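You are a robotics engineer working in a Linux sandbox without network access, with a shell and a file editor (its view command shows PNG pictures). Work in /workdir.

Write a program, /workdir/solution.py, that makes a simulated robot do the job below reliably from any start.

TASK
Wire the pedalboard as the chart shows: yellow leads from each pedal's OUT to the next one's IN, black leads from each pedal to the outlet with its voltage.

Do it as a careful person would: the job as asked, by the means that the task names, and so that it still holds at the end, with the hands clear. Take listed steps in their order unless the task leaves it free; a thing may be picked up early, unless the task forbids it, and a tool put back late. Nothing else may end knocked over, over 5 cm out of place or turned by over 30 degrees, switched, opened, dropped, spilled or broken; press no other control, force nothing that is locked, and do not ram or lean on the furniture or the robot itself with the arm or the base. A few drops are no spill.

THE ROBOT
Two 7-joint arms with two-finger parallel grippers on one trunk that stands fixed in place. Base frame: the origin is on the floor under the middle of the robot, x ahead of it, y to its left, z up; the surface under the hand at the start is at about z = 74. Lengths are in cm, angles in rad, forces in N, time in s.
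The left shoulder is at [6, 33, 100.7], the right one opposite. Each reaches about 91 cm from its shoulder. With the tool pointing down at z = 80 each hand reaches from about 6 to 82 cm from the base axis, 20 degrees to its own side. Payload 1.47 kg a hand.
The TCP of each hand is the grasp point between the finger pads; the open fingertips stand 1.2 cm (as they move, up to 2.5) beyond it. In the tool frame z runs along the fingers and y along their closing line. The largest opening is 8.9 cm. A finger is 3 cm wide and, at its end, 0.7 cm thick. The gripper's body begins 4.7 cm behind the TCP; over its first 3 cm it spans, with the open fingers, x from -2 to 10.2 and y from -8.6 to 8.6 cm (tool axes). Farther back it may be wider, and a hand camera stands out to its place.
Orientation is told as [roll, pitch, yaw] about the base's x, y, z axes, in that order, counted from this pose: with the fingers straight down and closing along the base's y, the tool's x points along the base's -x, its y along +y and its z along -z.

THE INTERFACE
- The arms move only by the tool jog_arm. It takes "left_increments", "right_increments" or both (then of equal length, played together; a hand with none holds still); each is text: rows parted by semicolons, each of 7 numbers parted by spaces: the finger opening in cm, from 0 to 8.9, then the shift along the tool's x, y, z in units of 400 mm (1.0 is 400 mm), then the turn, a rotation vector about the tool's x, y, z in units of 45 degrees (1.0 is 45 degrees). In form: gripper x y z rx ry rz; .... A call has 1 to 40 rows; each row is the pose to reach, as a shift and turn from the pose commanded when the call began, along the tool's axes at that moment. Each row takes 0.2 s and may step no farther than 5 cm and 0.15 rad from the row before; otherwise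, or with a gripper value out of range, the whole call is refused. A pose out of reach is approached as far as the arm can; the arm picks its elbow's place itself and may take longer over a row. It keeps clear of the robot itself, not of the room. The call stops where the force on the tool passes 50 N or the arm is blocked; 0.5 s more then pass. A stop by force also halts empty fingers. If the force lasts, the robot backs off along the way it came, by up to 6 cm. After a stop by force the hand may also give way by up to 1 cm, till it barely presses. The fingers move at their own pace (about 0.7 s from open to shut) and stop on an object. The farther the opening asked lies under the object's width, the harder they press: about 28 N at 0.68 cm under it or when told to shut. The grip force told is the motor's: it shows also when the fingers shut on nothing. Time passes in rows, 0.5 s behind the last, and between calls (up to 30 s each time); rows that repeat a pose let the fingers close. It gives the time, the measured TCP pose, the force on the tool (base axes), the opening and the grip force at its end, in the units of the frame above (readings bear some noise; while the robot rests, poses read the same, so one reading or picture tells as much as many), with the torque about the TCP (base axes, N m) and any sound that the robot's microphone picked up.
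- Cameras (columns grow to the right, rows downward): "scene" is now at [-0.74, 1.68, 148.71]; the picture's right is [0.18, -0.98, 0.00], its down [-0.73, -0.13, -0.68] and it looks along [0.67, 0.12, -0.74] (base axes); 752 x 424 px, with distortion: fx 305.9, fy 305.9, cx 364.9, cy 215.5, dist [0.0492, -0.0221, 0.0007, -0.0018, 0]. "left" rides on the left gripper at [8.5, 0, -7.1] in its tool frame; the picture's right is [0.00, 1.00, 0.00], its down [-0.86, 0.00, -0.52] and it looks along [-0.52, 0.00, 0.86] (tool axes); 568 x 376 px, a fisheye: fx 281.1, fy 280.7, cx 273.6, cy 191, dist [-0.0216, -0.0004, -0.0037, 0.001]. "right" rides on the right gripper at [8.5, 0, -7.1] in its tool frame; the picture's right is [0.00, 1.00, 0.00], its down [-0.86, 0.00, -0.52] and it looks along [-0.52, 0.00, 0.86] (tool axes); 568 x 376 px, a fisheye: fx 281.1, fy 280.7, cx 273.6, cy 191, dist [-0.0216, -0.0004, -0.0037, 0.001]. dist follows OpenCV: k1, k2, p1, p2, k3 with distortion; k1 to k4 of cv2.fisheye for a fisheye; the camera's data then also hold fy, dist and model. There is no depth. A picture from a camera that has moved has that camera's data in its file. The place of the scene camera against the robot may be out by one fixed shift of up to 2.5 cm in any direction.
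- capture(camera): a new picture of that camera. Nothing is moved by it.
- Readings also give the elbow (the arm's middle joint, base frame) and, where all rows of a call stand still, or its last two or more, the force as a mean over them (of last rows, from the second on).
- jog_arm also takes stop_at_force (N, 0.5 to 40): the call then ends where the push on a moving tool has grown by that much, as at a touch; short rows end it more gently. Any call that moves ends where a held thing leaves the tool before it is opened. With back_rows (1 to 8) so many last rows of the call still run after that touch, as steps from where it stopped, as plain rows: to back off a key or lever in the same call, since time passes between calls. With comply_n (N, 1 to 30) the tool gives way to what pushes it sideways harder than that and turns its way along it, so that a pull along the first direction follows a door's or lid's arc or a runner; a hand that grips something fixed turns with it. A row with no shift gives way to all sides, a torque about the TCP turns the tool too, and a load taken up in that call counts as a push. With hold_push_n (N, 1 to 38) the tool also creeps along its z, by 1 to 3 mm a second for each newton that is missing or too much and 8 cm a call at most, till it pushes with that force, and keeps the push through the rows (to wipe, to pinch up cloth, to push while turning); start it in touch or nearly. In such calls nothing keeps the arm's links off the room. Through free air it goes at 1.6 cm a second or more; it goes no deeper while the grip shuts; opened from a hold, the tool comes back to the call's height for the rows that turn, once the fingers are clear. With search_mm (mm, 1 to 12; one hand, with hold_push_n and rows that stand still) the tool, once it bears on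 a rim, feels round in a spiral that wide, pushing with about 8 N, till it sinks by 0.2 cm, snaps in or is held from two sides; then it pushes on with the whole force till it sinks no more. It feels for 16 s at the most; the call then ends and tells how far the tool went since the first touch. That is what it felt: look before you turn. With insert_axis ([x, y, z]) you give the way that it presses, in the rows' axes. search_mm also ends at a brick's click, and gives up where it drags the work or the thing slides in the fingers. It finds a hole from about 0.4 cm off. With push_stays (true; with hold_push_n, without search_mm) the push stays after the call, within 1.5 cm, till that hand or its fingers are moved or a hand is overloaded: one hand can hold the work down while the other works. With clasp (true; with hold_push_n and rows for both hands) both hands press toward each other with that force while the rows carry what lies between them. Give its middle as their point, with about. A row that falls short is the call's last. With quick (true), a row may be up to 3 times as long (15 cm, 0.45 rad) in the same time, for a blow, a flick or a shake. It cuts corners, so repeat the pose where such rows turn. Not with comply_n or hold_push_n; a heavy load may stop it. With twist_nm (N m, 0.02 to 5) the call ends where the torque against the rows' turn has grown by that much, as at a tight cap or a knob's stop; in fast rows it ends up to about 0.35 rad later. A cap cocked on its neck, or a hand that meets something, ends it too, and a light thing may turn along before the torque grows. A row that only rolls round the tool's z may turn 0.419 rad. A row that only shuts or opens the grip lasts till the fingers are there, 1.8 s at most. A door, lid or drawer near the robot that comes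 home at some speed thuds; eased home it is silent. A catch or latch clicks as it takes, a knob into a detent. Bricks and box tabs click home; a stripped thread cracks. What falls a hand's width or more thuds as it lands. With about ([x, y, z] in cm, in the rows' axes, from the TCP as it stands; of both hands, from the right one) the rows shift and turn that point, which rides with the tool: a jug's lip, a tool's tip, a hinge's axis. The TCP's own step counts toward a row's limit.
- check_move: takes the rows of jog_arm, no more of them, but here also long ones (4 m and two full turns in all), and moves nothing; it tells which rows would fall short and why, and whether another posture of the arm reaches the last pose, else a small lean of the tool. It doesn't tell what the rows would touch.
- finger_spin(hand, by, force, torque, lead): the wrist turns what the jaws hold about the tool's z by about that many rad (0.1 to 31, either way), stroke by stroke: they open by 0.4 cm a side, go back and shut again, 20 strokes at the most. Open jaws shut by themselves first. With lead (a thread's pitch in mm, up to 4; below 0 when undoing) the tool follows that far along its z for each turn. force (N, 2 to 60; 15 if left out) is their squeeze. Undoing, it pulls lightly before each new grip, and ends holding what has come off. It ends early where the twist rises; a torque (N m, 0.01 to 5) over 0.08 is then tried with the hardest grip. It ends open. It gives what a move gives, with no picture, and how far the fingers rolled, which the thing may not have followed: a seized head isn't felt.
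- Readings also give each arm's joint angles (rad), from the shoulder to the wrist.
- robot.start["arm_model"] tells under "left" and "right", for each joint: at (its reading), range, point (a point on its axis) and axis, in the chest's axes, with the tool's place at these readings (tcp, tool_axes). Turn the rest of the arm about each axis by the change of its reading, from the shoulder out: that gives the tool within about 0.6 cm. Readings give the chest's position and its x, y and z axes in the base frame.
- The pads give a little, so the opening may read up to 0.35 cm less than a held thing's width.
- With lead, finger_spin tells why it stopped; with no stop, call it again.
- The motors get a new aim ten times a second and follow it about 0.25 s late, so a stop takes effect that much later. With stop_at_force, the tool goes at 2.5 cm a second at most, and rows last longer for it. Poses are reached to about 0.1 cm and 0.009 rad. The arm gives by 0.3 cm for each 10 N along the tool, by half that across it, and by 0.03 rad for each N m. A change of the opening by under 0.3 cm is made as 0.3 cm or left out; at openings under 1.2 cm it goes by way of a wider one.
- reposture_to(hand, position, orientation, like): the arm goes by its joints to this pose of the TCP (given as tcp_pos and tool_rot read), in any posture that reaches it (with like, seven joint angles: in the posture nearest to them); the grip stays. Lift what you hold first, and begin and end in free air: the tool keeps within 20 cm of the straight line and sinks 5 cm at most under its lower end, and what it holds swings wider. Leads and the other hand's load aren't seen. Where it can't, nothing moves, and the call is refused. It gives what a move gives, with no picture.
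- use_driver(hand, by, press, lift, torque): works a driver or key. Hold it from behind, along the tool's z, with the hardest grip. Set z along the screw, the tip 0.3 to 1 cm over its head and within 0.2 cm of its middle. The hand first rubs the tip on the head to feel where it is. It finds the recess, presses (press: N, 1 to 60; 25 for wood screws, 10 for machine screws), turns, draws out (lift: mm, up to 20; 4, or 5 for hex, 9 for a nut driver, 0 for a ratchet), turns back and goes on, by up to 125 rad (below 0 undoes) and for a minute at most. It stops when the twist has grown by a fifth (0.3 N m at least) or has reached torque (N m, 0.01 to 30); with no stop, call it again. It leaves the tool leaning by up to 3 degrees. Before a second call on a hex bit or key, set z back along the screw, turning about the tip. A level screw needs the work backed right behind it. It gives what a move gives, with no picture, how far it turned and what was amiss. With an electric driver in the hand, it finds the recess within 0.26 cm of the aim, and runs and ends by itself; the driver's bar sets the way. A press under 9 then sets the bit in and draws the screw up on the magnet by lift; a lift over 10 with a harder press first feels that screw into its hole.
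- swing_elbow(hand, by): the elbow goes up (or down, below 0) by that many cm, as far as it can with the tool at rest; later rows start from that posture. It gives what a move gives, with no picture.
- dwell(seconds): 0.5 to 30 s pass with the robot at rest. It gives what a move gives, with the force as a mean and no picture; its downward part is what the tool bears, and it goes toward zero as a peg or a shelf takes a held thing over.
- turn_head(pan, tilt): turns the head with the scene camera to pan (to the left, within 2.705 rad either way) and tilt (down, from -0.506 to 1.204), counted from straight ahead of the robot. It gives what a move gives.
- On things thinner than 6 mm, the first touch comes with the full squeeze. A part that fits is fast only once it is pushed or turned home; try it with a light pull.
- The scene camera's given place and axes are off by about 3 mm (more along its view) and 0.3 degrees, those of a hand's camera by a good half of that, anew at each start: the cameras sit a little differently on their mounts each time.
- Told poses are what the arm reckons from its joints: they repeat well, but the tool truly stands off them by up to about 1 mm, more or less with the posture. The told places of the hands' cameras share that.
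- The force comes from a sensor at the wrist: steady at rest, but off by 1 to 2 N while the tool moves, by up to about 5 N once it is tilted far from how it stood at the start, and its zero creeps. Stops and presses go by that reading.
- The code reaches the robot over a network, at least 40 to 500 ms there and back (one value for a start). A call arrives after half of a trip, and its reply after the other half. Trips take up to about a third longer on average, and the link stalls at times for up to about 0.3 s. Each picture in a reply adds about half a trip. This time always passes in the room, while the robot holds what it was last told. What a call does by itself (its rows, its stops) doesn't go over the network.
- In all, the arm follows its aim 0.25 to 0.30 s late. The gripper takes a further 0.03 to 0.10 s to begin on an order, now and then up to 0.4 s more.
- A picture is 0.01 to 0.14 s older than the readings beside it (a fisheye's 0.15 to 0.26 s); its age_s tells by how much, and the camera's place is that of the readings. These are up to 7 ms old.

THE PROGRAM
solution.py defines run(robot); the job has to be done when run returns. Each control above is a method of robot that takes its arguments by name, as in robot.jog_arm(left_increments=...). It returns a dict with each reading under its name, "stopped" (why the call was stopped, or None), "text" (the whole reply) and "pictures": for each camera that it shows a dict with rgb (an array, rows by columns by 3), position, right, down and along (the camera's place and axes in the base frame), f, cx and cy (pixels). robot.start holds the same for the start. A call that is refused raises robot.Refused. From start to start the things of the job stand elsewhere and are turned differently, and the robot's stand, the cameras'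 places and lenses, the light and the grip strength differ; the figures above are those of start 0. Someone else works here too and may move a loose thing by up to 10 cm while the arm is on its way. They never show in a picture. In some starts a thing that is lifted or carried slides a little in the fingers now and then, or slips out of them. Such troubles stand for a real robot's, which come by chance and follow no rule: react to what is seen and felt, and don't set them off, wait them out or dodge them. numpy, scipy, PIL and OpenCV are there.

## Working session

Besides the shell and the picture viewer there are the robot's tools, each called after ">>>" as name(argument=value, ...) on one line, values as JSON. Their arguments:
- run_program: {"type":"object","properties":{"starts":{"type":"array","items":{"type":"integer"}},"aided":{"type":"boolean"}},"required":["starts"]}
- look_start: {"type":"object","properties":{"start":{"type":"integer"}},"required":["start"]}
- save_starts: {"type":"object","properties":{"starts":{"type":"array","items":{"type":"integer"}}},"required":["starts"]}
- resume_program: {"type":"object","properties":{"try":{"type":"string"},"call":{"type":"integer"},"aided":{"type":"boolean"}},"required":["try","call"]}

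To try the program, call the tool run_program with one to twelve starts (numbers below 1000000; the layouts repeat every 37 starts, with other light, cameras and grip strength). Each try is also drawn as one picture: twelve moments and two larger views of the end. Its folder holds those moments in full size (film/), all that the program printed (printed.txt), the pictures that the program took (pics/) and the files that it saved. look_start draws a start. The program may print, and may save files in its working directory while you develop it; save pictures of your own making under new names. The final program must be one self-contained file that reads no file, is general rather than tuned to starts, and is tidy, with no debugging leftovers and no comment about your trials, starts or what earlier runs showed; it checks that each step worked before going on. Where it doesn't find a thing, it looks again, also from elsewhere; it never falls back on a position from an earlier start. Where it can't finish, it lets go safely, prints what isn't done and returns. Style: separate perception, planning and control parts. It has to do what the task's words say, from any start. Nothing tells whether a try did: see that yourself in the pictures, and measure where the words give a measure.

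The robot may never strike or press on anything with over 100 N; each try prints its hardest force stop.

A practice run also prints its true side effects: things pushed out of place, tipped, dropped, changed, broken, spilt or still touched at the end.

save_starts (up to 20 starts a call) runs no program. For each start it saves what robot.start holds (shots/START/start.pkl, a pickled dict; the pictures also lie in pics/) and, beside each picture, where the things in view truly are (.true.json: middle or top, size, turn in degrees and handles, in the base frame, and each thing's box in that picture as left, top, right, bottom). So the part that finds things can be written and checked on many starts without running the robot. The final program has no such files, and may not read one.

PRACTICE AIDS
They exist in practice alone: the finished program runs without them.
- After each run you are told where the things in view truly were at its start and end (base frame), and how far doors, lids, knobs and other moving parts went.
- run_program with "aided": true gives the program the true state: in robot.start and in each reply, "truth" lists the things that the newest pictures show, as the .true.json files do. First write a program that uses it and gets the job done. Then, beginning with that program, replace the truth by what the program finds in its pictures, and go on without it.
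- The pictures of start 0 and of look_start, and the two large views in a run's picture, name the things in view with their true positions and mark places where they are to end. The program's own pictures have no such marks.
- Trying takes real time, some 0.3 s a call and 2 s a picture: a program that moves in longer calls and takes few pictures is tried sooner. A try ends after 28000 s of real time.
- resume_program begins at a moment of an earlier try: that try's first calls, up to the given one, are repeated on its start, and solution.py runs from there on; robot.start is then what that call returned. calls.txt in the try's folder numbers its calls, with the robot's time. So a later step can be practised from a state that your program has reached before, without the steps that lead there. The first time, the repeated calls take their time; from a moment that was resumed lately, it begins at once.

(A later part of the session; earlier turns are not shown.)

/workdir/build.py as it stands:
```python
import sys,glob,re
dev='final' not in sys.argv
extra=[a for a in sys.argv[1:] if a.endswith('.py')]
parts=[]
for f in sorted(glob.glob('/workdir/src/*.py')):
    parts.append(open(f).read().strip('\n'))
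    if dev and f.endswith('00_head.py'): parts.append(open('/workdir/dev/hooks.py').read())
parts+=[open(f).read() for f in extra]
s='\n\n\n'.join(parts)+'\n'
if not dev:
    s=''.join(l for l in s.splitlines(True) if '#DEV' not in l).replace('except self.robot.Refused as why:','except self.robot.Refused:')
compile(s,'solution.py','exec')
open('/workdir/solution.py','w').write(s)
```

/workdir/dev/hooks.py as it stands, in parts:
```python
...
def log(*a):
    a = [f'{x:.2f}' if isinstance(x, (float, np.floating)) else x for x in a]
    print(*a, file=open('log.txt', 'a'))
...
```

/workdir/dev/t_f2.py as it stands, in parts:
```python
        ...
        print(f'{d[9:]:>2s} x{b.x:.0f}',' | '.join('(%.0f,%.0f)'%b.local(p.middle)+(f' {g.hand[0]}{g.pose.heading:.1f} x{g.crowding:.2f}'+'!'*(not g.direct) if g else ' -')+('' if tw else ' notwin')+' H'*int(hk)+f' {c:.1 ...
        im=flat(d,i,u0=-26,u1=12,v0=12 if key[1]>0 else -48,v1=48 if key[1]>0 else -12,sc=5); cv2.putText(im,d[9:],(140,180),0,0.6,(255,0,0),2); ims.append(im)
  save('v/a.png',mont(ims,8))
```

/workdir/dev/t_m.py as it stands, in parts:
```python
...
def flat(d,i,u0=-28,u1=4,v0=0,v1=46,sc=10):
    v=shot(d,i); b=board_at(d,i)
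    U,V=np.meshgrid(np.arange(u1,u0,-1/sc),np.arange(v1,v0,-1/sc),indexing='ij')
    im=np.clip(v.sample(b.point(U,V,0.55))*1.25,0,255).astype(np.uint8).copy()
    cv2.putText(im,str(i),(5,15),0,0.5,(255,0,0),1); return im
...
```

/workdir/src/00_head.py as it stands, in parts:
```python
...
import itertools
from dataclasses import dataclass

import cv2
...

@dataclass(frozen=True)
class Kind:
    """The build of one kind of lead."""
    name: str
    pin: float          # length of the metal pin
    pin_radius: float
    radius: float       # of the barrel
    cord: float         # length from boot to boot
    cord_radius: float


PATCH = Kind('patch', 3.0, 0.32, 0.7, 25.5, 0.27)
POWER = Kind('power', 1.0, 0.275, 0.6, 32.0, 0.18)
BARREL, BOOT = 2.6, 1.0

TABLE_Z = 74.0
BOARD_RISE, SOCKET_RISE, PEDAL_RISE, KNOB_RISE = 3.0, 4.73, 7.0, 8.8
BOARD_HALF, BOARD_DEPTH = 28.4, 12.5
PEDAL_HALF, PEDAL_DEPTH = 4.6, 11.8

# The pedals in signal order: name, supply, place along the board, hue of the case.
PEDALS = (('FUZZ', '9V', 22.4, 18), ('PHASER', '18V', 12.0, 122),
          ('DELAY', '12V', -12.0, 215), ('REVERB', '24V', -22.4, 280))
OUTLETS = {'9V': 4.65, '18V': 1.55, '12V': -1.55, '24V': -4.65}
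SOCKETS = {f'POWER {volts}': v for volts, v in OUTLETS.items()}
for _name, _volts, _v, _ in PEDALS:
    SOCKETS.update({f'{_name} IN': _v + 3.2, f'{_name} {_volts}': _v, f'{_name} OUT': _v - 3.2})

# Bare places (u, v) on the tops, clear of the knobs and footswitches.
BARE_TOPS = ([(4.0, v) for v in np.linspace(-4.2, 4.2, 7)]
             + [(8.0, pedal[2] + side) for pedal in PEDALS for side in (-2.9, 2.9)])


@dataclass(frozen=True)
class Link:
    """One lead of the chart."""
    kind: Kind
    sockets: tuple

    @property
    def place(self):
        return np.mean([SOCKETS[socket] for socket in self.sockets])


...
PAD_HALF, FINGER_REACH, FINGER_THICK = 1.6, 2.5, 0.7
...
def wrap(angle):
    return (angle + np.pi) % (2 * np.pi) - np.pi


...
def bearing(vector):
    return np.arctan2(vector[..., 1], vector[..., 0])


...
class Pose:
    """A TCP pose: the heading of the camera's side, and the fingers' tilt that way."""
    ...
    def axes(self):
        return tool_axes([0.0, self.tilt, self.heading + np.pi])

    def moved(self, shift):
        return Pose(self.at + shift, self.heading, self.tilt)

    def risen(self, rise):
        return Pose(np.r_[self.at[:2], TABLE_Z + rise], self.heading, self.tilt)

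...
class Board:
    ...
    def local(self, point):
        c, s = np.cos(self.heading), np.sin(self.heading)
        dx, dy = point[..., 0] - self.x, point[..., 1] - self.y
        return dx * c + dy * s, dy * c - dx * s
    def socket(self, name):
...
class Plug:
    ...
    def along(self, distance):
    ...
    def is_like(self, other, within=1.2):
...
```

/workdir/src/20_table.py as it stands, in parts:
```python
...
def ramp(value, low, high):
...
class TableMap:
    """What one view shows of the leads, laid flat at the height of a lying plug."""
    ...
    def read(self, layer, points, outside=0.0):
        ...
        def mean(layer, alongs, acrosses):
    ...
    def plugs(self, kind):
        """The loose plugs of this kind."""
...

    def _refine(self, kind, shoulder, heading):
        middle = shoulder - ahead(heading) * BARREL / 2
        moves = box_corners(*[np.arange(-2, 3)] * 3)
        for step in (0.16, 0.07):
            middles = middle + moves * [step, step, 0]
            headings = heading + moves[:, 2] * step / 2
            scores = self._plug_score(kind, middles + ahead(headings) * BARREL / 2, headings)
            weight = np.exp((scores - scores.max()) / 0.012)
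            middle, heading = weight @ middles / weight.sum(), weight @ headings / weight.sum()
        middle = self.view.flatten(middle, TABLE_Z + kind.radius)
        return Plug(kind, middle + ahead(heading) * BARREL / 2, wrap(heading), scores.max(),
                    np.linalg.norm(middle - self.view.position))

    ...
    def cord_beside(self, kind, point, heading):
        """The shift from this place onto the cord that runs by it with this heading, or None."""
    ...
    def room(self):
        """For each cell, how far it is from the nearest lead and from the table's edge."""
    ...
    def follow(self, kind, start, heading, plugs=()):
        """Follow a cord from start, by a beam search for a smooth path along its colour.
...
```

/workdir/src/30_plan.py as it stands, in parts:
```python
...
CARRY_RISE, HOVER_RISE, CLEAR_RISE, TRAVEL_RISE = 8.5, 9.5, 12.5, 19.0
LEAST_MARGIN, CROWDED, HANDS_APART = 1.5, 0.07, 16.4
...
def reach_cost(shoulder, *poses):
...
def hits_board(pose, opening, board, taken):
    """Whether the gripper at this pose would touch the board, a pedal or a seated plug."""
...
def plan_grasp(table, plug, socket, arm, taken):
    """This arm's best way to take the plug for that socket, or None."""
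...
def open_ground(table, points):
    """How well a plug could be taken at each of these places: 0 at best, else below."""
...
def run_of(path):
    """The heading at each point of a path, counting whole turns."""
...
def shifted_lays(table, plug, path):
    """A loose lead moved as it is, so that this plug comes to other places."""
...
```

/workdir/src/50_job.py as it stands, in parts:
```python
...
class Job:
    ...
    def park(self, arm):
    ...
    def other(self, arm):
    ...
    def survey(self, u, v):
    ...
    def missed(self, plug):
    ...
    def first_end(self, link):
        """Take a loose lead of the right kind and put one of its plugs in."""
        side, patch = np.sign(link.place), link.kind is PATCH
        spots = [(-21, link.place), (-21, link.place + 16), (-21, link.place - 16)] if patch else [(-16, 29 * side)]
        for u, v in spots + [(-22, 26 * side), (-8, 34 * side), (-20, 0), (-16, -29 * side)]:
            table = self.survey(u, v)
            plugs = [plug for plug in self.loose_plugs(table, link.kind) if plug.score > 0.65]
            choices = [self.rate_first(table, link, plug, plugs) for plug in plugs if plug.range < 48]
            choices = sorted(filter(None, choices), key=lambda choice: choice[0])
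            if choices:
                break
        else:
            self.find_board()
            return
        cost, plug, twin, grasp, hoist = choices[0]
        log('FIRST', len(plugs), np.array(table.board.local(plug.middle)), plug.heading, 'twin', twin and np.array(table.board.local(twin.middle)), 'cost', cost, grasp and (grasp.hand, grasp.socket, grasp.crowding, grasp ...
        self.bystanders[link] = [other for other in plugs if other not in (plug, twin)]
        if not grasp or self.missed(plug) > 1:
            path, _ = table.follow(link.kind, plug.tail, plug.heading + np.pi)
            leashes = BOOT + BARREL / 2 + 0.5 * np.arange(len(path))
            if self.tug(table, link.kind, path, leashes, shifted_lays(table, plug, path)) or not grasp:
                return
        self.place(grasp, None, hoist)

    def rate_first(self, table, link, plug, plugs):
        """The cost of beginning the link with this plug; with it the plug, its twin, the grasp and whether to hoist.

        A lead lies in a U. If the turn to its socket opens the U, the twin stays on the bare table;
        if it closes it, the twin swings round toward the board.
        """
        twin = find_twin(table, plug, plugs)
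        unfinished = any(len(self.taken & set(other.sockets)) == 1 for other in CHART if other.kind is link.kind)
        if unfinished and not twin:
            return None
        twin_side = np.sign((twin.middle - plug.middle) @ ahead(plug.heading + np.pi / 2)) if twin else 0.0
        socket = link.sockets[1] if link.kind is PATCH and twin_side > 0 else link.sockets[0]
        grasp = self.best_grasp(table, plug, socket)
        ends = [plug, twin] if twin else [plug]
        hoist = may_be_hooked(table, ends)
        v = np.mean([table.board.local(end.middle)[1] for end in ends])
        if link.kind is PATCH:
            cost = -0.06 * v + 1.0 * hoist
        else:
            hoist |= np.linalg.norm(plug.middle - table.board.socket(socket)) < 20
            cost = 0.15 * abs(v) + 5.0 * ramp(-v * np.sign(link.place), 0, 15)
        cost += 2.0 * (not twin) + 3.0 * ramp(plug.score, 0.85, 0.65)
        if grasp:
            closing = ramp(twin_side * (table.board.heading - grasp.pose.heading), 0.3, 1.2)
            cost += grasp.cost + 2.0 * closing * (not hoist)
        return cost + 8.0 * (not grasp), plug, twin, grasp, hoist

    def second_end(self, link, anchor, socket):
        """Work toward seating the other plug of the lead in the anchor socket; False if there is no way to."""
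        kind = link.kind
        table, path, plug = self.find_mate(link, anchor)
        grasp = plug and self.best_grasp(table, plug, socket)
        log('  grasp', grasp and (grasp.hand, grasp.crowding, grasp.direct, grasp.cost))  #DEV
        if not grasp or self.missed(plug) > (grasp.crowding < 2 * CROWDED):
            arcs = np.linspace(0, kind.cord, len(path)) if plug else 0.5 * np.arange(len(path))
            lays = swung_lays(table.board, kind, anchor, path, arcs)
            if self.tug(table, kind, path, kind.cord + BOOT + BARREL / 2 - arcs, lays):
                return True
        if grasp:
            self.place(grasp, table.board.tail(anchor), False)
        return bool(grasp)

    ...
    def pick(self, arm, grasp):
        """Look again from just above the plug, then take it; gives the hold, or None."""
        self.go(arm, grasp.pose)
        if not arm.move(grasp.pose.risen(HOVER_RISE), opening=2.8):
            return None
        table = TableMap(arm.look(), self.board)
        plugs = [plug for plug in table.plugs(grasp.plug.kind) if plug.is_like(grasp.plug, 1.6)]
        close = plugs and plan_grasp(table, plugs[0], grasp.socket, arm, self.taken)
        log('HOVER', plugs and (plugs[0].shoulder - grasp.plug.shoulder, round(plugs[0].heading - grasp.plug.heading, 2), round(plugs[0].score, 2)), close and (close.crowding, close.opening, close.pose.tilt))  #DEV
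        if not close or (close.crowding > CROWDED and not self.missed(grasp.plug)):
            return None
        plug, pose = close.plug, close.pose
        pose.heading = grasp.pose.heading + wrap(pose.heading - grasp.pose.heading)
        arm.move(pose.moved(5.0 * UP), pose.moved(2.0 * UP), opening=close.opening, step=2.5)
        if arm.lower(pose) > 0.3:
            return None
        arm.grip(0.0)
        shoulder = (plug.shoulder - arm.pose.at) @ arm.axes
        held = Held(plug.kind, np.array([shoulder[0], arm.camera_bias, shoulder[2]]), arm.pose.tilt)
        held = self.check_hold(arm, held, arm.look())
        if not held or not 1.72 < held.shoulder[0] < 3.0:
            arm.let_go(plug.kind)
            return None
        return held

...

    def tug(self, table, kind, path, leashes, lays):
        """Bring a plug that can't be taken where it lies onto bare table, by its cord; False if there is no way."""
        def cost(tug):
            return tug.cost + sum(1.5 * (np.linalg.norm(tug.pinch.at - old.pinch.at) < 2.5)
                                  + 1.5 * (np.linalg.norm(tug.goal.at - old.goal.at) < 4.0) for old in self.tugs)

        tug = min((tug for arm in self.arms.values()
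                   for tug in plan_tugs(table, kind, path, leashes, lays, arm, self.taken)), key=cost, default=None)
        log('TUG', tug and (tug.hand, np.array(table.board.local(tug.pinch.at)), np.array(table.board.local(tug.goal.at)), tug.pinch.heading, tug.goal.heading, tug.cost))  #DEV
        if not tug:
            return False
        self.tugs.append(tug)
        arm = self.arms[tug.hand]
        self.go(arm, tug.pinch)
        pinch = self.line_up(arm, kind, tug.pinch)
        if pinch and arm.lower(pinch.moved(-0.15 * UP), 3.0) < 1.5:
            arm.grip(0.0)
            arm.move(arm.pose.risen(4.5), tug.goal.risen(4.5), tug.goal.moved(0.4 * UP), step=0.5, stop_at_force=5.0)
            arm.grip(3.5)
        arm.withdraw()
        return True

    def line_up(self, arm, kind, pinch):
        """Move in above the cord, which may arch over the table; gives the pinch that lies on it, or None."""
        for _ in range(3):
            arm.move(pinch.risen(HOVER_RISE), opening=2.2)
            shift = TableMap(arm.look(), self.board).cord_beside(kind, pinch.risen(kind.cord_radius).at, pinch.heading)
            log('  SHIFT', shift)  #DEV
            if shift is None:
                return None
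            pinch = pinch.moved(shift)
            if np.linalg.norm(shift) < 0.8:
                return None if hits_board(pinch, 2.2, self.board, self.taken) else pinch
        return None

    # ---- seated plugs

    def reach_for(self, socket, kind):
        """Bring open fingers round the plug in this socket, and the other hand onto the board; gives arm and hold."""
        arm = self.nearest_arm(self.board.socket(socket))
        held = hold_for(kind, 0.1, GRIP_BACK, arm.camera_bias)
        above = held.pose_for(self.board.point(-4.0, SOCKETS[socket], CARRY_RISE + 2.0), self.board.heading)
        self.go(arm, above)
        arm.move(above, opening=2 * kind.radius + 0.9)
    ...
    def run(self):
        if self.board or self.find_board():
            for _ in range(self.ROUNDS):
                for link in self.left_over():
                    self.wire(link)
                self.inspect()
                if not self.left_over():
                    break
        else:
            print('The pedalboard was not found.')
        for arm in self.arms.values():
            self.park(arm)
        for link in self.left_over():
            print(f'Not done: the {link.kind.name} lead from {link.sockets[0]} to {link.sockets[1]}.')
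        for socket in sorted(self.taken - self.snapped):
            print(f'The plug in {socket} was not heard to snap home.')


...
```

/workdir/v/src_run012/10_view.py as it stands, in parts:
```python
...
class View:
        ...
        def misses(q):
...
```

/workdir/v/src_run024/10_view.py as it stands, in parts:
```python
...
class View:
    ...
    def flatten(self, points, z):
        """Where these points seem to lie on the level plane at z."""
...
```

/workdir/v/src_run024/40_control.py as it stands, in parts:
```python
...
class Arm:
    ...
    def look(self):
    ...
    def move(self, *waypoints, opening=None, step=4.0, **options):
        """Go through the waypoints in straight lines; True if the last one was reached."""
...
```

View /workdir/v/a.png

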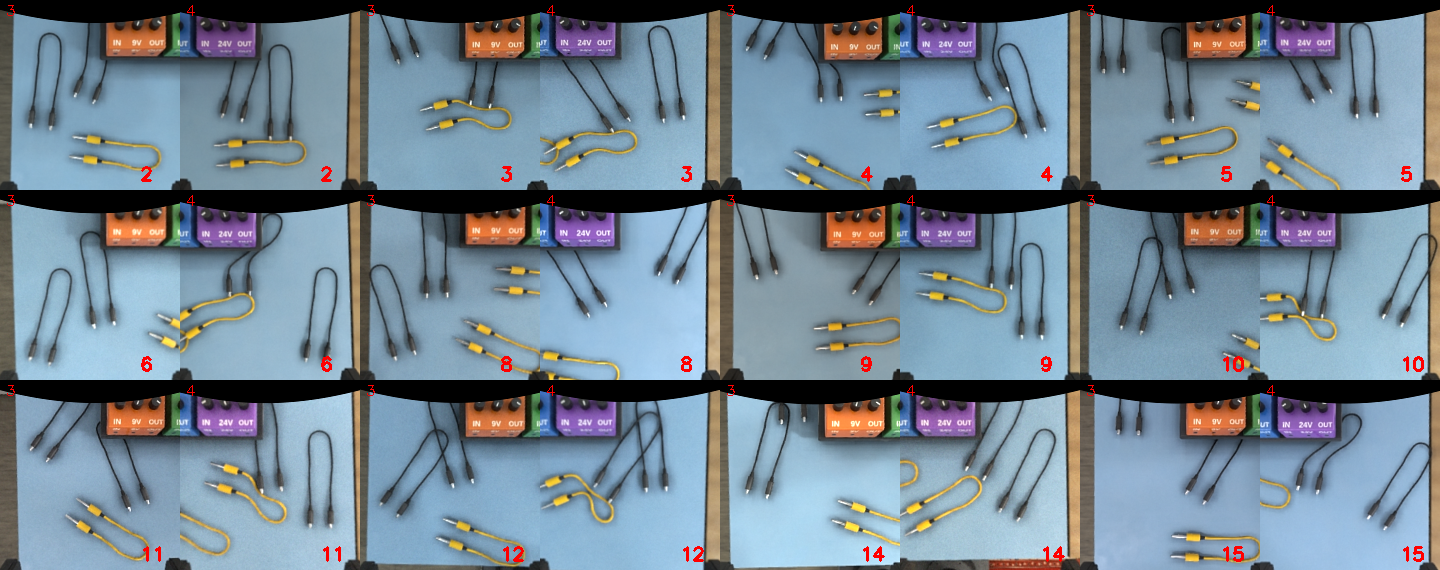

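```bash
cd /workdir && python - <<'E'
def sub(p,a,b):
    s=open(p).read(); assert s.count(a)==1,(p,a,s.count(a)); open(p,'w').write(s.replace(a,b))
P='src/30_plan.py'
s=open(P).read()
a=s.index("@dataclass\nclass Tug:")
s=s[:a]+'''@dataclass
class Tug:
    """Where to pinch a cord, or else a plug, and where to take it, so that the plug comes to lie on bare table."""
    hand: str
    pinch: Pose
    opening: float
    cost: float
    plug: Plug = None
    goal: Pose = None


def pinch_at(point, heading, tilt=0.0):
    """The pose with the fingertips on the table at this place."""
    tips = Pose(point, heading, tilt).risen(1.2 * abs(np.sin(tilt)))
    return tips.moved(-FINGER_REACH * tips.axes[:, 2])


def is_free(pose, opening, board, arm, taken):
    return (abs(pose.heading - bearing(pose.at - arm.shoulder)) < 3.15
            and np.isfinite(reach_cost(arm.shoulder, pose)) and not hits_board(pose, opening, board, taken))


def cord_pinches(table, kind, path, leashes, arm, taken):
    """This arm's pinches on a cord whose path's points are so far from its plug, each with its point's index."""
    run, pinches = run_of(path), []
    for k in np.flatnonzero((leashes > 4.5) & (leashes < kind.cord - 8))[::2]:
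        point = table.view.flatten(path[k], TABLE_Z + kind.cord_radius)
        cost = 30 * table.crowding(point, run[k], kind.cord_radius + 0.45, 1.8, 0.0) + 0.2 * leashes[k]
        if table.read(table.room[1], point[None])[0] > 0.8:
            pinches += [(Tug(arm.hand, pinch_at(point, heading), 2.2, cost), k)
                        for heading in wrap(run[k]) + np.pi * np.arange(-2, 3)]
    return [(tug, k) for tug, k in pinches if is_free(tug.pinch, tug.opening, table.board, arm, taken)]


def plug_pinches(table, plug, arm, taken):
    """This arm's best pinches on a plug, anywhere on its barrel and with the hand leaning as it has to."""
    opening, pinches = 2 * plug.kind.radius + 1.0, []
    for heading in plug.heading + np.pi * np.arange(-2, 3):
        options = []
        for back, tilt in itertools.product((3.0, 2.2, 1.3, 0.4, -0.4), (0.0, 0.25, -0.25, 0.45)):
            pinch = pinch_at(plug.along(-back), heading, tilt)
            if is_free(pinch, opening, table.board, arm, taken):
                crowding = table.crowding(plug.along(-back), heading, plug.kind.radius + 0.4, opening / 2 + 0.85, 0.0)
                options.append(Tug(arm.hand, pinch, opening, 1.0 + 30 * crowding + abs(tilt) + 0.2 * abs(back - 1.3), plug))
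        pinches += sorted(options, key=lambda tug: tug.cost)[:2]
    return pinches


def plan_tugs(table, kind, plug, path, leashes, lays, arm, taken):
    """This arm's tugs on a lead, by its cord or by the plug if that is known, toward one of the lays."""
    grounds, tugs = open_ground(table, np.array([lay.plug for lay in lays])), []
    pinches = cord_pinches(table, kind, path, leashes, arm, taken)
    pinches += [(tug, -1) for tug in plug_pinches(table, plug, arm, taken)] if plug else []
    for (tug, k), (lay, ground) in itertools.product(pinches, zip(lays, grounds)):
        goal = pinch_at(lay.plug if tug.plug else lay.points[k], tug.pinch.heading + lay.turns[k], tug.pinch.tilt)
        turn, travel = abs(lay.turns[k]), np.linalg.norm(goal.at - tug.pinch.at)
        cost = tug.cost - ground + 0.2 * turn + 3 * max(turn - 2.6, 0) + 0.05 * travel * bool(tug.plug)
        if is_free(goal, tug.opening, table.board, arm, taken):
            tugs.append(replace(tug, goal=goal, cost=cost + 0.01 * np.linalg.norm(tug.pinch.at - arm.shoulder)))
    return tugs
'''
open(P,'w').write(s)
sub('src/00_head.py',"from dataclasses import dataclass\n","from dataclasses import dataclass, replace\n")
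J='src/50_job.py'
sub(J,"self.tug(table, link.kind, path, leashes, shifted_lays","self.tug(table, link.kind, plug, path, leashes, shifted_lays")
sub(J,"self.tug(table, kind, path, kind.cord","self.tug(table, kind, plug, path, kind.cord")
sub(J,"def tug(self, table, kind, path, leashes, lays):","def tug(self, table, kind, plug, path, leashes, lays):")
sub(J,"onto bare table, by its cord; False","onto bare table; False")
sub(J,"plan_tugs(table, kind, path, leashes, lays, arm, self.taken)), key=cost, default=None)","plan_tugs(table, kind, plug, path, leashes, lays, arm, self.taken)),\n                  key=cost, default=None)")
sub(J,"tug.pinch.heading, tug.goal.heading, tug.cost))  #DEV","tug.pinch.heading, tug.goal.heading, tug.cost, tug.pinch.tilt, 'PLUG' * bool(tug.plug)))  #DEV")
sub(J,"pinch = self.line_up(arm, kind, tug.pinch)","pinch = self.line_up(arm, kind, tug)")
s=open(J).read()
a=s.index("    def line_up("); b=s.index("    # ---- seated plugs")
s=s[:a]+'''    def line_up(self, arm, kind, tug):
        """Move in above the plug or the cord, which may arch over the table; gives the pinch on it, or None."""
        pinch = tug.pinch
        for _ in range(3):
            arm.move(pinch.risen(HOVER_RISE), opening=tug.opening)
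            table = TableMap(arm.look(), self.board)
            if tug.plug:
                seen = table.find_again(tug.plug)
                log('  SHIFT', seen and seen.middle - tug.plug.middle)  #DEV
                return seen and pinch.moved(seen.middle - tug.plug.middle)
            shift = table.cord_beside(kind, pinch.risen(kind.cord_radius).at, pinch.heading)
            log('  SHIFT', shift)  #DEV
            if shift is None:
                return None
            pinch = pinch.moved(shift)
            if np.linalg.norm(shift) < 0.8:
                return None if hits_board(pinch, tug.opening, self.board, self.taken) else pinch
        return None

'''+s[b:]
a=s.index("        plugs = [plug for plug in table.plugs(grasp.plug.kind)"); b=s.index("        pose.heading = grasp.pose.heading")
s=s[:a]+'''        plug = table.find_again(grasp.plug)
        close = plug and plan_grasp(table, plug, grasp.socket, arm, self.taken)
        log('HOVER', [] if not plug else (plug.shoulder - grasp.plug.shoulder, round(plug.heading - grasp.plug.heading, 2), round(plug.score, 2)), close and (close.crowding, close.opening, close.pose.tilt))  #DEV
        if not close or (close.crowding > CROWDED and not self.missed(grasp.plug)):
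            return None
        pose = close.pose
'''+s[b:]
open(J,'w').write(s)
sub('src/20_table.py',"    def _refine(self",'''    def find_again(self, plug):
        """This plug as this view shows it, or None."""
        return next((other for other in self.plugs(plug.kind) if other.is_like(plug, 1.6)), None)

    def _refine(self''')
sub(J,'''            hoist |= np.linalg.norm(plug.middle - table.board.socket(socket)) < 20
            cost = 0.15 * abs(v) + 5.0 * ramp(-v * np.sign(link.place), 0, 15)
''','''            hoist |= u > -6 or np.linalg.norm(plug.middle - table.board.socket(socket)) < 20
            cost = 0.2 * abs(v) + 6.0 * ramp(-v * np.sign(link.place), 0, 15)
''')
sub(J,"        v = np.mean([table.board.local(end.middle)[1] for end in ends])\n","        u, v = table.board.local(np.mean([end.middle for end in ends], axis=0))\n")
sub(J,'''        return cost + 8.0 * (not grasp), plug, twin, grasp, hoist
''','''        else:
            pinches = [tug for arm in self.arms.values() for tug in plug_pinches(table, plug, arm, self.taken)]
            cost += min([8.0] + [tug.cost for tug in pinches]) + 3.0 * (link.kind is PATCH) + self.missed(plug)
        return cost, plug, twin, grasp, hoist
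''')
sub(J,"[(-22, 26 * side), (-8, 34 * side), (-20, 0)","[(-8, 34 * side), (-22, 26 * side), (-20, 0)")
sub(J,'''            if self.tug(table, link.kind, plug, path, leashes, shifted_lays(table, plug, path)) or not grasp:
                return
''','''            self.misses.append(plug)
            if self.tug(table, link.kind, plug, path, leashes, shifted_lays(table, plug, path)) or not grasp:
                return
''')
E
cat >> dev/t_f2.py <<'E'
E
python - <<'E'
p='/workdir/dev/t_f2.py'; s=open(p).read()
s=s.replace("        im=flat(","""        c,p,tw,g,hk=ch[0]
        if not g:
            path,_=t.follow(link.kind,p.tail,p.heading+np.pi); t0=time.time()
            tugs=sorted([x for a in J.arms.values() for x in plan_tugs(t,link.kind,p,path,2.3+0.5*np.arange(len(path)),shifted_lays(t,p,path),a,J.taken)],key=lambda x:x.cost)
            print('     ',round(time.time()-t0,1),[(np.array(b.local(x.pinch.at)).round(1).tolist(),round(x.pinch.heading,1),x.pinch.tilt,np.array(b.local(x.goal.at)).round(0).tolist(),round(float(x.cost),1),bool(x.plug)) for x in tugs[:1]])
        im=flat(""").replace("ch[:4]","ch[:2]")
open(p,'w').write(s)
E
python -m dev.t_f2
```

```text
 2 x72 (-7,29) l2.8 x0.00 H 6.4 | (-5,33) l2.8 x0.00 H 6.4
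 2 x72 (-9,-21) r2.9 x0.00 H 4.8 | (-10,-25) r2.9 x0.00 H 6.1
 3 x65 (-7,22) l3.0 x0.00 H 5.0 | (-7,26) l3.0 x0.00 H 5.0
 3 x65 (-13,-25) r-2.5 x0.00 H 5.6 | (-10,-29) r-2.5 x0.00 H 5.6
 4 x60 (-6,28) l3.2 x0.00 H 5.4 | (-6,24) - H 6.2
 4 x60 (-6,-29) r-2.6 x0.00 H 6.4 | (-12,-40) r-2.8 x0.00 7.8
 5 x65 (-10,26) l-3.0 x0.00 H 5.9 | (-10,30) l-3.0 x0.02 H 6.1
 5 x65 (-7,-22) - H 5.8 | (-5,-25) - H 5.9
      0.1 [([-7.4, -22.0], np.float64(-2.6), 0.0, [-11.0, -24.0], 2.0, True)]
 6 x67 (-13,30) l-3.0 x0.00 H 5.7 | (-13,26) l-3.0 x0.00 H 5.8
 6 x67 (-7,-26) r3.2 x0.00 H 5.0 | (-7,-22) r3.2 x0.00 H 5.0
 8 x65 (-7,35) l3.2 x0.00 H 6.9 | (-7,31) l3.2 x0.01 H 7.0
 8 x65 (-11,-21) r-2.5 x0.00 H 4.7 | (-9,-24) r-2.5 x0.00 H 4.7
 9 x69 (-9,17) l2.6 x0.00 H 4.0 | (-7,20) - H 4.9
 9 x69 (-5,-30) - H 7.6 | (-15,-36) r3.1 x0.00 7.9
      0.1 [([-4.5, -30.2], np.float64(3.1), 0.0, [-15.0, -26.0], 2.4, True)]
10 x69 (-6,26) - H 6.6 | (-8,30) l-2.9 x0.03 H 7.6
      0.1 [([-6.4, 26.0], np.float64(-2.8), 0.0, [-11.0, 24.0], 1.9, True)]
10 x69 (-11,-25) r3.0 x0.00 H 4.8 | (-11,-21) r3.0 x0.11 H 6.3
11 x72 (-12,23) l-2.8 x0.00 H 4.5 | (-11,19) l-2.8 x0.00 H 4.5
11 x72 (-8,-32) r3.3 x0.00 H 6.2 | (-15,-38) r3.1 x0.00 8.2
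12 x58 (-6,26) - H 6.6 | (-7,30) l-2.8 x0.00 H 7.5
      0.1 [([-6.5, 26.2], np.float64(-2.8), 0.0, [-11.0, 24.0], 1.8, True)]
12 x58 (-7,-24) - H 6.1 | (-11,-27) r2.6 x0.00 H 6.2
      0.1 [([-7.4, -23.8], np.float64(2.7), 0.0, [-13.0, -30.0], 2.0, True)]
14 x62 (-9,38) l2.9 x0.00 H 8.3 | (-8,42) l2.9 x0.00 8.3
14 x62 (-4,-26) - H 6.8 | (-6,-29) - H 6.8
      0.1 [([-4.6, -25.6], np.float64(2.7), -0.25, [-17.0, -28.0], 2.4, True)]
15 x62 (-11,22) l2.6 x0.00 H 5.0 | (-9,26) l2.6 x0.00 H 5.0
15 x62 (-9,-24) r2.9 x0.00 H 4.6 | (-8,-20) r2.9 x0.00 H 4.6
```

```bash
cd /workdir && python - <<'E'
def sub(p,a,b):
    s=open(p).read(); assert s.count(a)==1,(p,a,s.count(a)); open(p,'w').write(s.replace(a,b))
J='src/50_job.py'
sub(J,"cost += min([8.0] + [tug.cost for tug in pinches]) + 3.0 * (link.kind is PATCH) + self.missed(plug)",
      "cost += min([8.0] + [tug.cost for tug in pinches]) + (3.0 if link.kind is PATCH else 0.4) + self.missed(plug)")
sub(J,"        for arm in self.arms.values():\n            self.park(arm)\n","        log('END'); [self.survey(-17, v) for v in (12, -12) if self.board]  #DEV\n        for arm in self.arms.values():\n            self.park(arm)\n")
E
python build.py && python -c "import ast;ast.parse(open('solution.py').read())" && python -m pyflakes solution.py 2>/dev/null | head; rm -rf v/src_run026; cp -r src v/src_run026
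```

```text
(no output)
```

>>> run_program(starts=[42,51,49,48])

```text
start 42: the program ran to its end; ended at 1381 s after 695 calls; force stops 1, the hardest at 50 N; side effects: none; picture: runs/026_start42/film.png
truly, at the start (base frame, cm): patch lead middle [48.2, 24.6, 74.3]; patch plug middle [44.6, 33.5, 74.7], turned -9.0 degrees; patch plug middle [48.5, 34.2, 74.7], turned -26.0 degrees; patch lead middle [55.2, 7.8, 74.3]; patch plug middle [55.7, 17.4, 74.7], turned -35.0 degrees; patch plug middle [59.6, 16.3, 74.7], turned -52.0 degrees; patch lead middle [39.9, -20.5, 74.3]; patch plug middle [43.6, -11.7, 74.7], turned -54.0 degrees; patch plug middle [46.9, -14.0, 74.7], turned -71.0 degrees; power lead middle [74.3, 44.3, 74.3]; power plug middle [64.5, 42.0, 74.6], turned 74.0 degrees; power plug middle [64.4, 46.0, 74.6], turned -24.0 degrees; power lead middle [64.4, 31.5, 74.3]; power plug middle [54.8, 28.4, 74.6], turned 79.0 degrees; power plug middle [54.3, 32.4, 74.6], turned -19.0 degrees; power lead middle [67.5, -16.3, 74.3]
truly, at the end (base frame, cm): patch lead middle [55.3, 19.6, 77.5]; patch plug middle [64.5, 21.6, 78.7], turned 91.0 degrees; patch plug middle [64.5, 17.6, 78.7], turned 98.0 degrees; patch lead middle [55.0, -14.7, 77.8]; patch plug middle [64.3, -12.7, 78.7], turned 90.0 degrees; patch plug middle [64.3, -16.7, 78.7], turned 100.0 degrees; patch lead middle [56.7, 2.7, 77.1]; patch plug middle [64.5, 11.2, 78.7], turned 91.0 degrees; patch plug middle [64.3, -6.2, 78.7], turned 96.0 degrees; power lead middle [55.0, 8.4, 77.0]; power plug middle [63.5, 14.4, 78.7], turned -86.0 degrees; power plug middle [63.4, 4.1, 78.7], turned -84.0 degrees; power lead middle [56.3, 16.0, 77.6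]; power plug middle [63.4, 7.1, 78.7], turned -98.0 degrees; power plug middle [63.4, 24.9, 78.7], turned -127.0 degrees; power lead middle [55.6, -3.4, 77.4]

start 51: the program crashed; ended at 1983 s after 1286 calls; force stops 1, the hardest at 50 N; side effects: pb power1 a on the floor; pb power1 b on the floor; picture: runs/026_start51/film.png
truly, at the start (base frame, cm): patch lead middle [43.9, 21.0, 74.3]; patch plug middle [45.2, 30.5, 74.7], turned -39.0 degrees; patch plug middle [48.9, 29.2, 74.7], turned -56.0 degrees; patch lead middle [54.3, -2.1, 74.3]; patch plug middle [51.8, 7.2, 74.7], turned -16.0 degrees; patch plug middle [55.8, 7.4, 74.7], turned -33.0 degrees; patch lead middle [49.8, -15.3, 74.3]; patch plug middle [43.6, -8.0, 74.7], turned 7.0 degrees; patch plug middle [47.2, -6.1, 74.7], turned -6.0 degrees; power lead middle [62.8, 44.8, 74.3]; power plug middle [52.8, 45.6, 74.6], turned 75.0 degrees; power plug middle [53.8, 49.5, 74.6], turned -23.0 degrees; power lead middle [77.6, 40.9, 74.3]; power plug middle [67.9, 38.5, 74.6], turned -39.0 degrees; power plug middle [67.5, 43.0, 74.6], turned 160.0 degrees; power lead middle [64.5, -24.7, 74.3]
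truly, at the end (base frame, cm): patch lead middle [51.8, 25.0, 77.8]; patch plug middle [61.2, 26.8, 78.7], turned 89.0 degrees; patch plug middle [61.0, 22.8, 78.7], turned 130.0 degrees; patch lead middle [51.1, -9.7, 77.9]; patch plug middle [60.4, -7.4, 78.7], turned -93.0 degrees; patch plug middle [60.3, -11.5, 78.7], turned -92.0 degrees; patch lead middle [53.1, 7.3, 77.4]; patch plug middle [61.0, 16.4, 78.7], turned 90.0 degrees; patch plug middle [60.6, -1.1, 78.7], turned -143.0 degrees; power lead middle [51.9, 21.1, 76.4]; power plug middle [60.3, 30.1, 78.7], turned -111.0 degrees; power plug middle [59.9, 12.4, 78.7], turned 91.0 degrees; power lead middle [50.9, 70.8, 0.5]; power plug middle [40.4, 66.8, 0.6], turned -50.0 degrees; power plug middle [48.1, 60.5, 0.6], turned 150.0 degrees; power lead middle [51.2, 14.7, 77.1]
Traceback (most recent call last):
  File "solution.py", line 1604, in run
    Job(robot).run()
    ~~~~~~~~~~~~~~^^
  File "solution.py", line 1588, in run
    self.wire(link)
    ~~~~~~~~~^^^^^^
  File "solution.py", line 1205, in wire
    self.first_end(link)
    ~~~~~~~~~~~~~~^^^^^^
  File "solution.py", line 1224, in first_end
    self.find_board()
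    ~~~~~~~~~~~~~~~^^
  File "solution.py", line 1154, in find_board
    looks.append(self.look_from(Pose(np.array([x, y, TABLE_Z + 26.0]), 0.0, 0.55)))
                 ~~~~~~~~~~~~~~^^^^^^^^^^^^^^^^^^^^^^^^^^^^^^^^^^^^^^^^^^^^^^^^^^^
  File "solution.py", line 1145, in look_from
    self.go(arm, pose)
    ~~~~~~~^^^^^^^^^^^
  File "solution.py", line 1122, in go
    self.park(self.other(arm))
    ~~~~~~~~~^^^^^^^^^^^^^^^^^
  File "solution.py", line 1131, in park
    arm.travel(Pose(arm.shoulder + [30.0, 19.0 * arm.side, 3.0], 0.5 * arm.side, 0.2))
    ~~~~~~~~~~^^^^^^^^^^^^^^^^^^^^^^^^^^^^^^^^^^^^^^^^^^^^^^^^^^^^^^^^^^^^^^^^^^^^^^^^
  File "solution.py", line 1046, in travel
    told(self, 'travel', 0, pose, {})  #DEV
    ~~~~^^^^^^^^^^^^^^^^^^^^^^^^^^^^^
  File "solution.py", line 190, in told
    if time.time()-_T0>_CAP: raise SystemError('dev cap')
                             ^^^^^^^^^^^^^^^^^^^^^^^^^^^^
SystemError: dev cap

start 49: the program ran to its end; ended at 1068 s after 566 calls; force stops 0; side effects: none; picture: runs/026_start49/film.png
truly, at the start (base frame, cm): patch lead middle [35.2, 32.4, 74.3]; patch plug middle [36.5, 41.8, 74.7], turned -39.0 degrees; patch plug middle [40.2, 40.5, 74.7], turned -56.0 degrees; patch lead middle [43.3, 12.4, 74.3]; patch plug middle [46.8, 21.3, 74.7], turned -52.0 degrees; patch plug middle [50.1, 19.1, 74.7], turned -69.0 degrees; patch lead middle [46.5, -9.9, 74.5]; patch plug middle [45.7, -3.0, 74.7], turned -150.0 degrees; patch plug middle [49.3, -1.4, 74.7], turned -145.0 degrees; power lead middle [52.5, 47.8, 74.3]; power plug middle [43.2, 51.6, 74.6], turned -123.0 degrees; power plug middle [45.4, 54.9, 74.6], turned -124.0 degrees; power lead middle [59.6, 43.3, 74.3]; power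 plug middle [50.6, 38.5, 74.6], turned 59.0 degrees; power plug middle [49.6, 42.4, 74.6], turned -160.0 degrees; power lead middle [57.5, -18.2, 74.4]
truly, at the end (base frame, cm): patch lead middle [47.5, 29.5, 77.8]; patch plug middle [56.8, 31.7, 78.7], turned 92.0 degrees; patch plug middle [56.8, 27.7, 78.7], turned -138.0 degrees; patch lead middle [49.5, 12.4, 77.3]; patch plug middle [57.0, 21.3, 78.7], turned 93.0 degrees; patch plug middle [57.5, 3.9, 78.7], turned -101.0 degrees; patch lead middle [51.0, -0.6, 78.2]; patch plug middle [57.6, -2.6, 78.7], turned 115.0 degrees; patch plug middle [57.7, -6.6, 78.7], turned -90.0 degrees; power lead middle [48.2, 18.0, 77.3]; power plug middle [56.2, 14.1, 78.7], turned 91.0 degrees; power plug middle [55.9, 24.5, 78.7], turned 89.0 degrees; power lead middle [47.4, 26.3, 76.3]; power plug middle [55.7, 34.9, 78.7], turned -92.0 degrees; power plug middle [56.1, 17.2, 78.7], turned -91.0 degrees; power lead middle [48.5, -0.6, 76.5]

start 48: the program ran to its end; ended at 1270 s after 611 calls; force stops 0; side effects: none; picture: runs/026_start48/film.png
truly, at the start (base frame, cm): patch lead middle [52.4, 37.4, 74.3]; patch plug middle [56.0, 46.2, 74.7], turned -54.0 degrees; patch plug middle [59.3, 43.9, 74.7], turned -71.0 degrees; patch lead middle [52.5, -2.2, 74.3]; patch plug middle [55.4, 6.9, 74.7], turned -49.0 degrees; patch plug middle [58.9, 4.9, 74.7], turned -66.0 degrees; patch lead middle [59.3, -14.2, 74.3]; patch plug middle [62.3, -6.0, 74.7], turned -31.0 degrees; patch plug middle [66.1, -7.3, 74.7], turned -131.0 degrees; power lead middle [79.7, 47.1, 74.3]; power plug middle [70.5, 51.3, 74.6], turned 35.0 degrees; power plug middle [72.9, 54.5, 74.6],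 turned -65.0 degrees; power lead middle [70.5, 38.3, 74.3]; power plug middle [61.9, 32.9, 74.6], turned 91.0 degrees; power plug middle [60.5, 36.7, 74.6], turned -9.0 degrees; power lead middle [73.1, -15.2, 74.2]
truly, at the end (base frame, cm): patch lead middle [60.3, 30.6, 77.1]; patch plug middle [69.4, 33.0, 78.7], turned 92.0 degrees; patch plug middle [69.4, 29.0, 78.7], turned 100.0 degrees; patch lead middle [61.8, 14.2, 77.1]; patch plug middle [69.4, 22.6, 78.7], turned 91.0 degrees; patch plug middle [69.5, 5.1, 78.7], turned -135.0 degrees; patch lead middle [60.9, -1.1, 77.5]; patch plug middle [69.5, -1.3, 78.7], turned -102.0 degrees; patch plug middle [69.5, -5.3, 78.7], turned -91.0 degrees; power lead middle [60.3, 19.8, 76.9]; power plug middle [68.4, 25.8, 78.7], turned -94.0 degrees; power plug middle [68.4, 15.4, 78.7], turned -91.0 degrees; power lead middle [60.2, 27.8, 76.8]; power plug middle [68.4, 18.5, 78.7], turned 83.0 degrees; power plug middle [68.3, 36.2, 78.7], turned 89.0 degrees; power lead middle [60.3, 0.8, 77.3]
```

```bash
cd /workdir; for s in 42 51; do echo "#### $s"; python dev/hl.py 026_start$s | cut -c1-260 | head -60; cat runs/026_start$s/printed.txt | head -5; done
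```

```text
#### 42
 #0c3
== FUZZ OUT, PHASER IN
 a0 #2c9 F6(-15,30) l H0.00 g1.40:2.13 g1.40:2.04 SNAP
 a1 #6c44 M(-17,27)h1.8 2/8  l H0.00 g1.40:2.14 g1.40:2.11 SNAP
== PHASER OUT, DELAY IN
 a0 #10c78 F3(-18,-17) r H0.00 g1.40:2.30 g1.40:2.27 SNAP
 a1 #14c114 M(-6,0)h0.7 2/12  l H0.00 g1.37:2.12 g1.37:2.05 SNAP
== DELAY OUT, REVERB IN
 a0 #18c148 F1(-5,13)notwin nograsp TUG(-11,-2>-20,-3)
 a1 #21c164 F1(-5,14)notwin nograsp TUG(-10,6>-19,6)
 a2 #24c180 F1(-5,13)notwin nograsp TUG(-11,-2>-24,-0)
 a3 #27c196 F1(-5,13)notwin nograsp TUG(-11,-2>-22,-7)
 a4 #30c212 F1(-5,13)notwin nograsp TUG(-10,3>-19,2)
 a5 #33c228 F1(-5,13)notwin nograsp TUG(-9,5>-23,4)
 a6 #36c244 F1(-5,13)notwin nograsp TUG(-9,6>-19,17)
 a7 #39c260 F2(-8,16) r Hnone
 a8 #42c271 F2(-8,16) r Hnone
 a9 #45c282 F2(-8,16) r TUG(-11,12>-21,9)
 a10 #48c298 F2(-13,9) r H0.00 g1.40:2.41 g1.40:2.38 SNAP
 a11 #52c335 M(-16,-8)h1.7 2/23  r H0.00 g1.40:2.32 g1.40:2.32 SNAP
== FUZZ 9V, POWER 9V
 a0 #56c369 F4(-10,30) l H0.00 g1.19:2.12 hoist LANDING [-19. -4.] g1.19:2.05 nosnap search SNAP
 a1 #60c416 M(-18,-4)h-2.0 3/22  r H0.00 g1.15:2.18 g1.19:2.23 SNAP
== REVERB 24V, POWER 24V
 a0 #64c449 F4(-7,-22) nograsp TUG(-7,-22>-11,-25)
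 a1 #66c461 F4(-10,-31) r H0.00 g1.19:2.18 hoist LANDING [-19. 4.] g1.19:2.20 STOP@482[ the force on the tool passed ] SNAP
 a2 #70c500 M(-21,-13)h1.5 2/6  r H0.00 g1.19:1.96 g1.19:1.95 SNAP
== PHASER 18V, POWER 18V
 a0 #74c532 F2(-0,39) l H0.00 g1.19:1.96 hoist LANDING [-19. 38.] g1.19:1.88 SNAP
 a1 #78c571 M(-15,36)h1.6 5/20  l H0.00 g1.19:2.06 g1.19:1.99 SNAP
== DELAY 12V, POWER 12V
 a0 #82c604 F2(-11,-24)notwin r H0.00 g1.19:2.29 hoist LANDING [-19. -38.] g1.19:2.35 SNAP
 a1 #86c642 M(-18,-39)h-2.0 4/21  r H0.00 g1.15:2.21 g1.19:2.28 SNAP END
#### 51
 #0c3
== FUZZ OUT, PHASER IN
 a0 #2c9 F6(-13,20) l H0.00 g1.40:2.25 g1.40:2.22 SNAP
 a1 #6c42 M(-12,26)h1.3 2/23  l H0.00 g1.36:2.32 g1.40:2.27 SNAP
== PHASER OUT, DELAY IN
 a0 #10c74 F4(-14,-15) r H0.00 g1.40:2.28 g1.40:2.25 SNAP
 a1 #14c108 M(-14,2)h1.5 2/-1  l H0.00 g1.36:2.34 g1.40:2.38 SNAP
== DELAY OUT, REVERB IN
 a0 #18c144 F3(-10,-2) r H0.05 STOP@150[ the force on the tool passed ] g0.39:NO
 a1 #21c156 F3(-8,-1) r H0.01 g1.40:2.46 SETDOWN [-16. -5.]
 a2 #26c178 F3(-7,-4) r H0.00 g1.36:1.96 SETDOWN [-16. -6.]
 a3 #31c200 F2(-6,-5)notwin r H0.10
 a4 #33c207 F2(-6,-5)notwin l H0.11
 a5 #35c218 F2(-6,-5)notwin r TUG(-10,-8>-18,-8)
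 a6 #37c230 F3(-14,-5) r H0.00 g1.36:2.28 g1.36:2.30 SNAP
 a7 #41c262 M(-5,-11)h1.3 3/22  nograsp TUG(-12,-20>-14,-15)
 a8 #43c276 M(-1,-19)h-3.1 20/-5 M(-2,-19)h3.1 24/-8 M(-1,-19)h3.1 19/-2 M-  nograsp TUG(-8,-20>-13,-25)
 a9 #48c296 M(-6,-28)h-1.0 2/23  r H0.00 g1.40:2.30 g1.40:2.23 SNAP
== FUZZ 9V, POWER 9V
 a0 #52c329 F2(-9,38) l H0.00 g1.21:2.01 hoist THUD@339 LANDING [-19. -4.] g1.21:2.00 SNAP
 a1 #56c368 M(-17,-1)h-1.8 5/20  l H0.00 g1.17:2.21 g1.21:2.20 SNAP
== REVERB 24V, POWER 24V
 a0 #60c400 F4(-14,-36) r H0.00 g1.21:2.06 hoist THUD@410 LANDING [-19. 4.] g1.21:1.95 SNAP
 a1 #64c439 M(-19,-3)h1.7 2/11  l H0.00 g1.21:2.12 g1.21:2.14 SNAP
== PHASER 18V, POWER 18V
 a0 #68c472 F2(-4,-26)notwin nograsp TUG(-6,-25>-14,-30) STOP@486[ the held thing left the tool;]
 a1 #73c492 F2(-3,-26)notwin nograsp TUG(-6,-26>-13,-34)
 a2 #78c512 F2(-6,-32)notwin r H0.00 g1.21:2.04 SETDOWN [-15. -26.]
 a3 #84c536 F2(-9,-27) l H0.00 g1.21:2.08 g1.21:2.08 SNAP
 a4 #91c574 M(-15,-2)h-1.8 4/21  l H0.00 g1.21:2.04 g1.21:2.02 SNAP
== DELAY 12V, POWER 12V
 a0 #95c606
 a1 #102c622
 a2 #109c638
 a3 #116c654
 a4 #123c670
 a5 #130c686
 a6 #137c702
 a7 #144c718
 a8 #151c734
 a9 #158c750
 a10 #165c766
 a11 #172c782
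 a12 #179c798
 a13 #186c814
 a0 #196c844
 a1 #203c860
 a2 #210c876
 a3 #217c892
 a4 #224c908
 a5 #231c924
 a6 #238c940
 a7 #245c956
 a8 #252c972
 a9 #259c988
 a10 #266c1004
 a11 #273c1020
 a12 #280c1036
 a13 #287c1052
 a0 #297c1082
Traceback (most recent call last):
```

```bash
cd /workdir && for s in 49 48; do echo "#### $s"; python dev/hl.py 026_start$s | cut -c1-260; cat runs/026_start$s/printed.txt | head -5; done
```

```text
#### 49
 #0c3
== FUZZ OUT, PHASER IN
 a0 #2c9 F4(-17,28) l H0.00 g1.41:2.20 g1.41:2.18 SNAP
 a1 #6c44 M(-18,27)h1.8 2/16  l H0.00 g1.41:2.30 g1.41:2.32 SNAP
== PHASER OUT, DELAY IN
 a0 #10c75 F4(-8,6) l H0.00 g1.41:2.13 g1.41:2.10 SNAP
 a1 #14c110 M(-11,3)h1.3 2/8  l H0.00 g1.41:2.25 g1.36:2.22 SNAP
== DELAY OUT, REVERB IN
 a0 #18c142 F2(-12,-16) r H0.00 g1.41:2.23 g1.41:2.35 SNAP
 a1 #22c175 M(-7,-20)h-0.5 4/21  r H0.00 g1.41:2.23 g1.41:2.19 SNAP
== FUZZ 9V, POWER 9V
 a0 #26c208 F4(-6,26) nograsp TUG(-6,26>-11,24)
 a1 #28c220 F4(-11,24) l H0.00 g1.15:2.19 hoist LANDING [-19. -4.] g1.15:2.31 SNAP
 a2 #32c259 M(-19,18)h-1.7 2/22  l H0.00 g1.20:2.16 g1.20:2.25 SNAP
== REVERB 24V, POWER 24V
 a0 #36c293 F4(-10,-27) r H0.00 g1.20:2.17 hoist LANDING [-19. 4.] g1.15:2.35 SNAP
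 a1 #40c335 M(-13,7)h1.8 8/17  l H0.00 g1.20:2.17 g1.20:2.18 SNAP
== PHASER 18V, POWER 18V
 a0 #44c367 F2(-16,38) l H0.08
 a1 #46c374 F2(-16,38) l H0.08 g1.20:2.05 g1.15:2.10 SNAP
 a2 #50c406 M(-17,25)h1.9 9/16  l H0.00 g1.20:2.15 g1.20:2.17 SNAP
== DELAY 12V, POWER 12V
 a0 #54c438 F1(-15,-34)notwin r H0.00 g1.20:2.14 g1.20:2.17 SNAP
 a1 #58c471 M(-9,9)h0.4 110/-10 M- M- M-  nograsp TUG(-25,-12>-14,-26)
 a2 #64c494 M- M- M- M-  nograsp TUG(-21,-28>-14,-32)
 a3 #69c514 M(-14,-38)h-1.6 3/22  r H0.00 g1.20:2.10 g1.20:2.12 SNAP END
#### 48
 #0c3
== FUZZ OUT, PHASER IN
 a0 #2c9 F6(-15,30) l H0.00 g1.41:2.27 g1.41:2.33 SNAP
 a1 #6c44 M(-16,27)h1.6 2/23  l H0.00 g1.41:2.23 g1.41:2.24 SNAP
== PHASER OUT, DELAY IN
 a0 #10c78 F4(-14,-10) l H0.00 g1.41:2.27 g1.41:2.30 SNAP
 a1 #14c110 M(-8,2)h0.9 2/23  l H0.00 g1.37:2.23 g1.37:2.20 SNAP
== DELAY OUT, REVERB IN
 a0 #18c145 F5(-9,-21) r H0.00 g1.41:2.14 g1.41:2.18 SNAP
 a1 #22c180 M(-6,-23)h-0.7 3/22  r H0.01 g1.41:2.12 g1.41:2.12 SNAP
== FUZZ 9V, POWER 9V
 a0 #26c213 F3(-13,23) l H0.00 g1.22:2.21 hoist LANDING [-19. -4.] g1.22:2.18 SNAP
 a1 #30c251 M(-3,38)h2.5 219/-7 M(-2,1)h-0.6 4/11  nograsp TUG(-7,3>-18,10)
 a2 #33c265 M(-2,4)h-0.1 7/16  nograsp TUG(-13,8>-20,14)
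 a3 #35c277 M(-10,8)h-0.0 4/14  l Hnone
 a4 #37c284 M(-10,8)h-0.3 4/15  l H0.29 g0.42:NO
 a5 #40c297 ANEW FUZZ 9V False
 a6 #41c312 M(-12,8)h-0.1 8/17  l TUG(-18,9>-20,4)
 a7 #43c324 M(-21,-2)h-1.6 9/16  l H0.00 g1.22:2.04 g1.22:2.00 SETDOWN [-13.98 11.23]
 a8 #49c358 M(-10,11)h-0.0 2/23  l H0.00 g1.22:2.01 g1.22:2.05 SNAP
== REVERB 24V, POWER 24V
 a0 #53c390 F4(-6,-32) r H0.00 g1.22:2.04 hoist LANDING [-19. 4.] g1.22:1.93 SNAP
 a1 #57c429 M(-19,5)h2.0 3/22  l H0.00 g1.22:1.97 g1.22:2.03 SNAP
== PHASER 18V, POWER 18V
 a0 #61c459 F2(1,37) l H0.00 g1.22:2.08 hoist LANDING [-19. 38.] g1.18:2.15 SNAP
 a1 #65c498 M(-22,37)h2.2 4/22  l H0.00 g1.22:1.99 g1.22:2.07 SNAP
== DELAY 12V, POWER 12V
 a0 #69c531 F2(-14,-37) r H0.00 g1.22:2.04 g1.22:2.03 SNAP
 a1 #73c562 M(-17,-39)h-1.7 3/22  l H0.00 g1.22:2.10 g1.22:2.09 SNAP END
```

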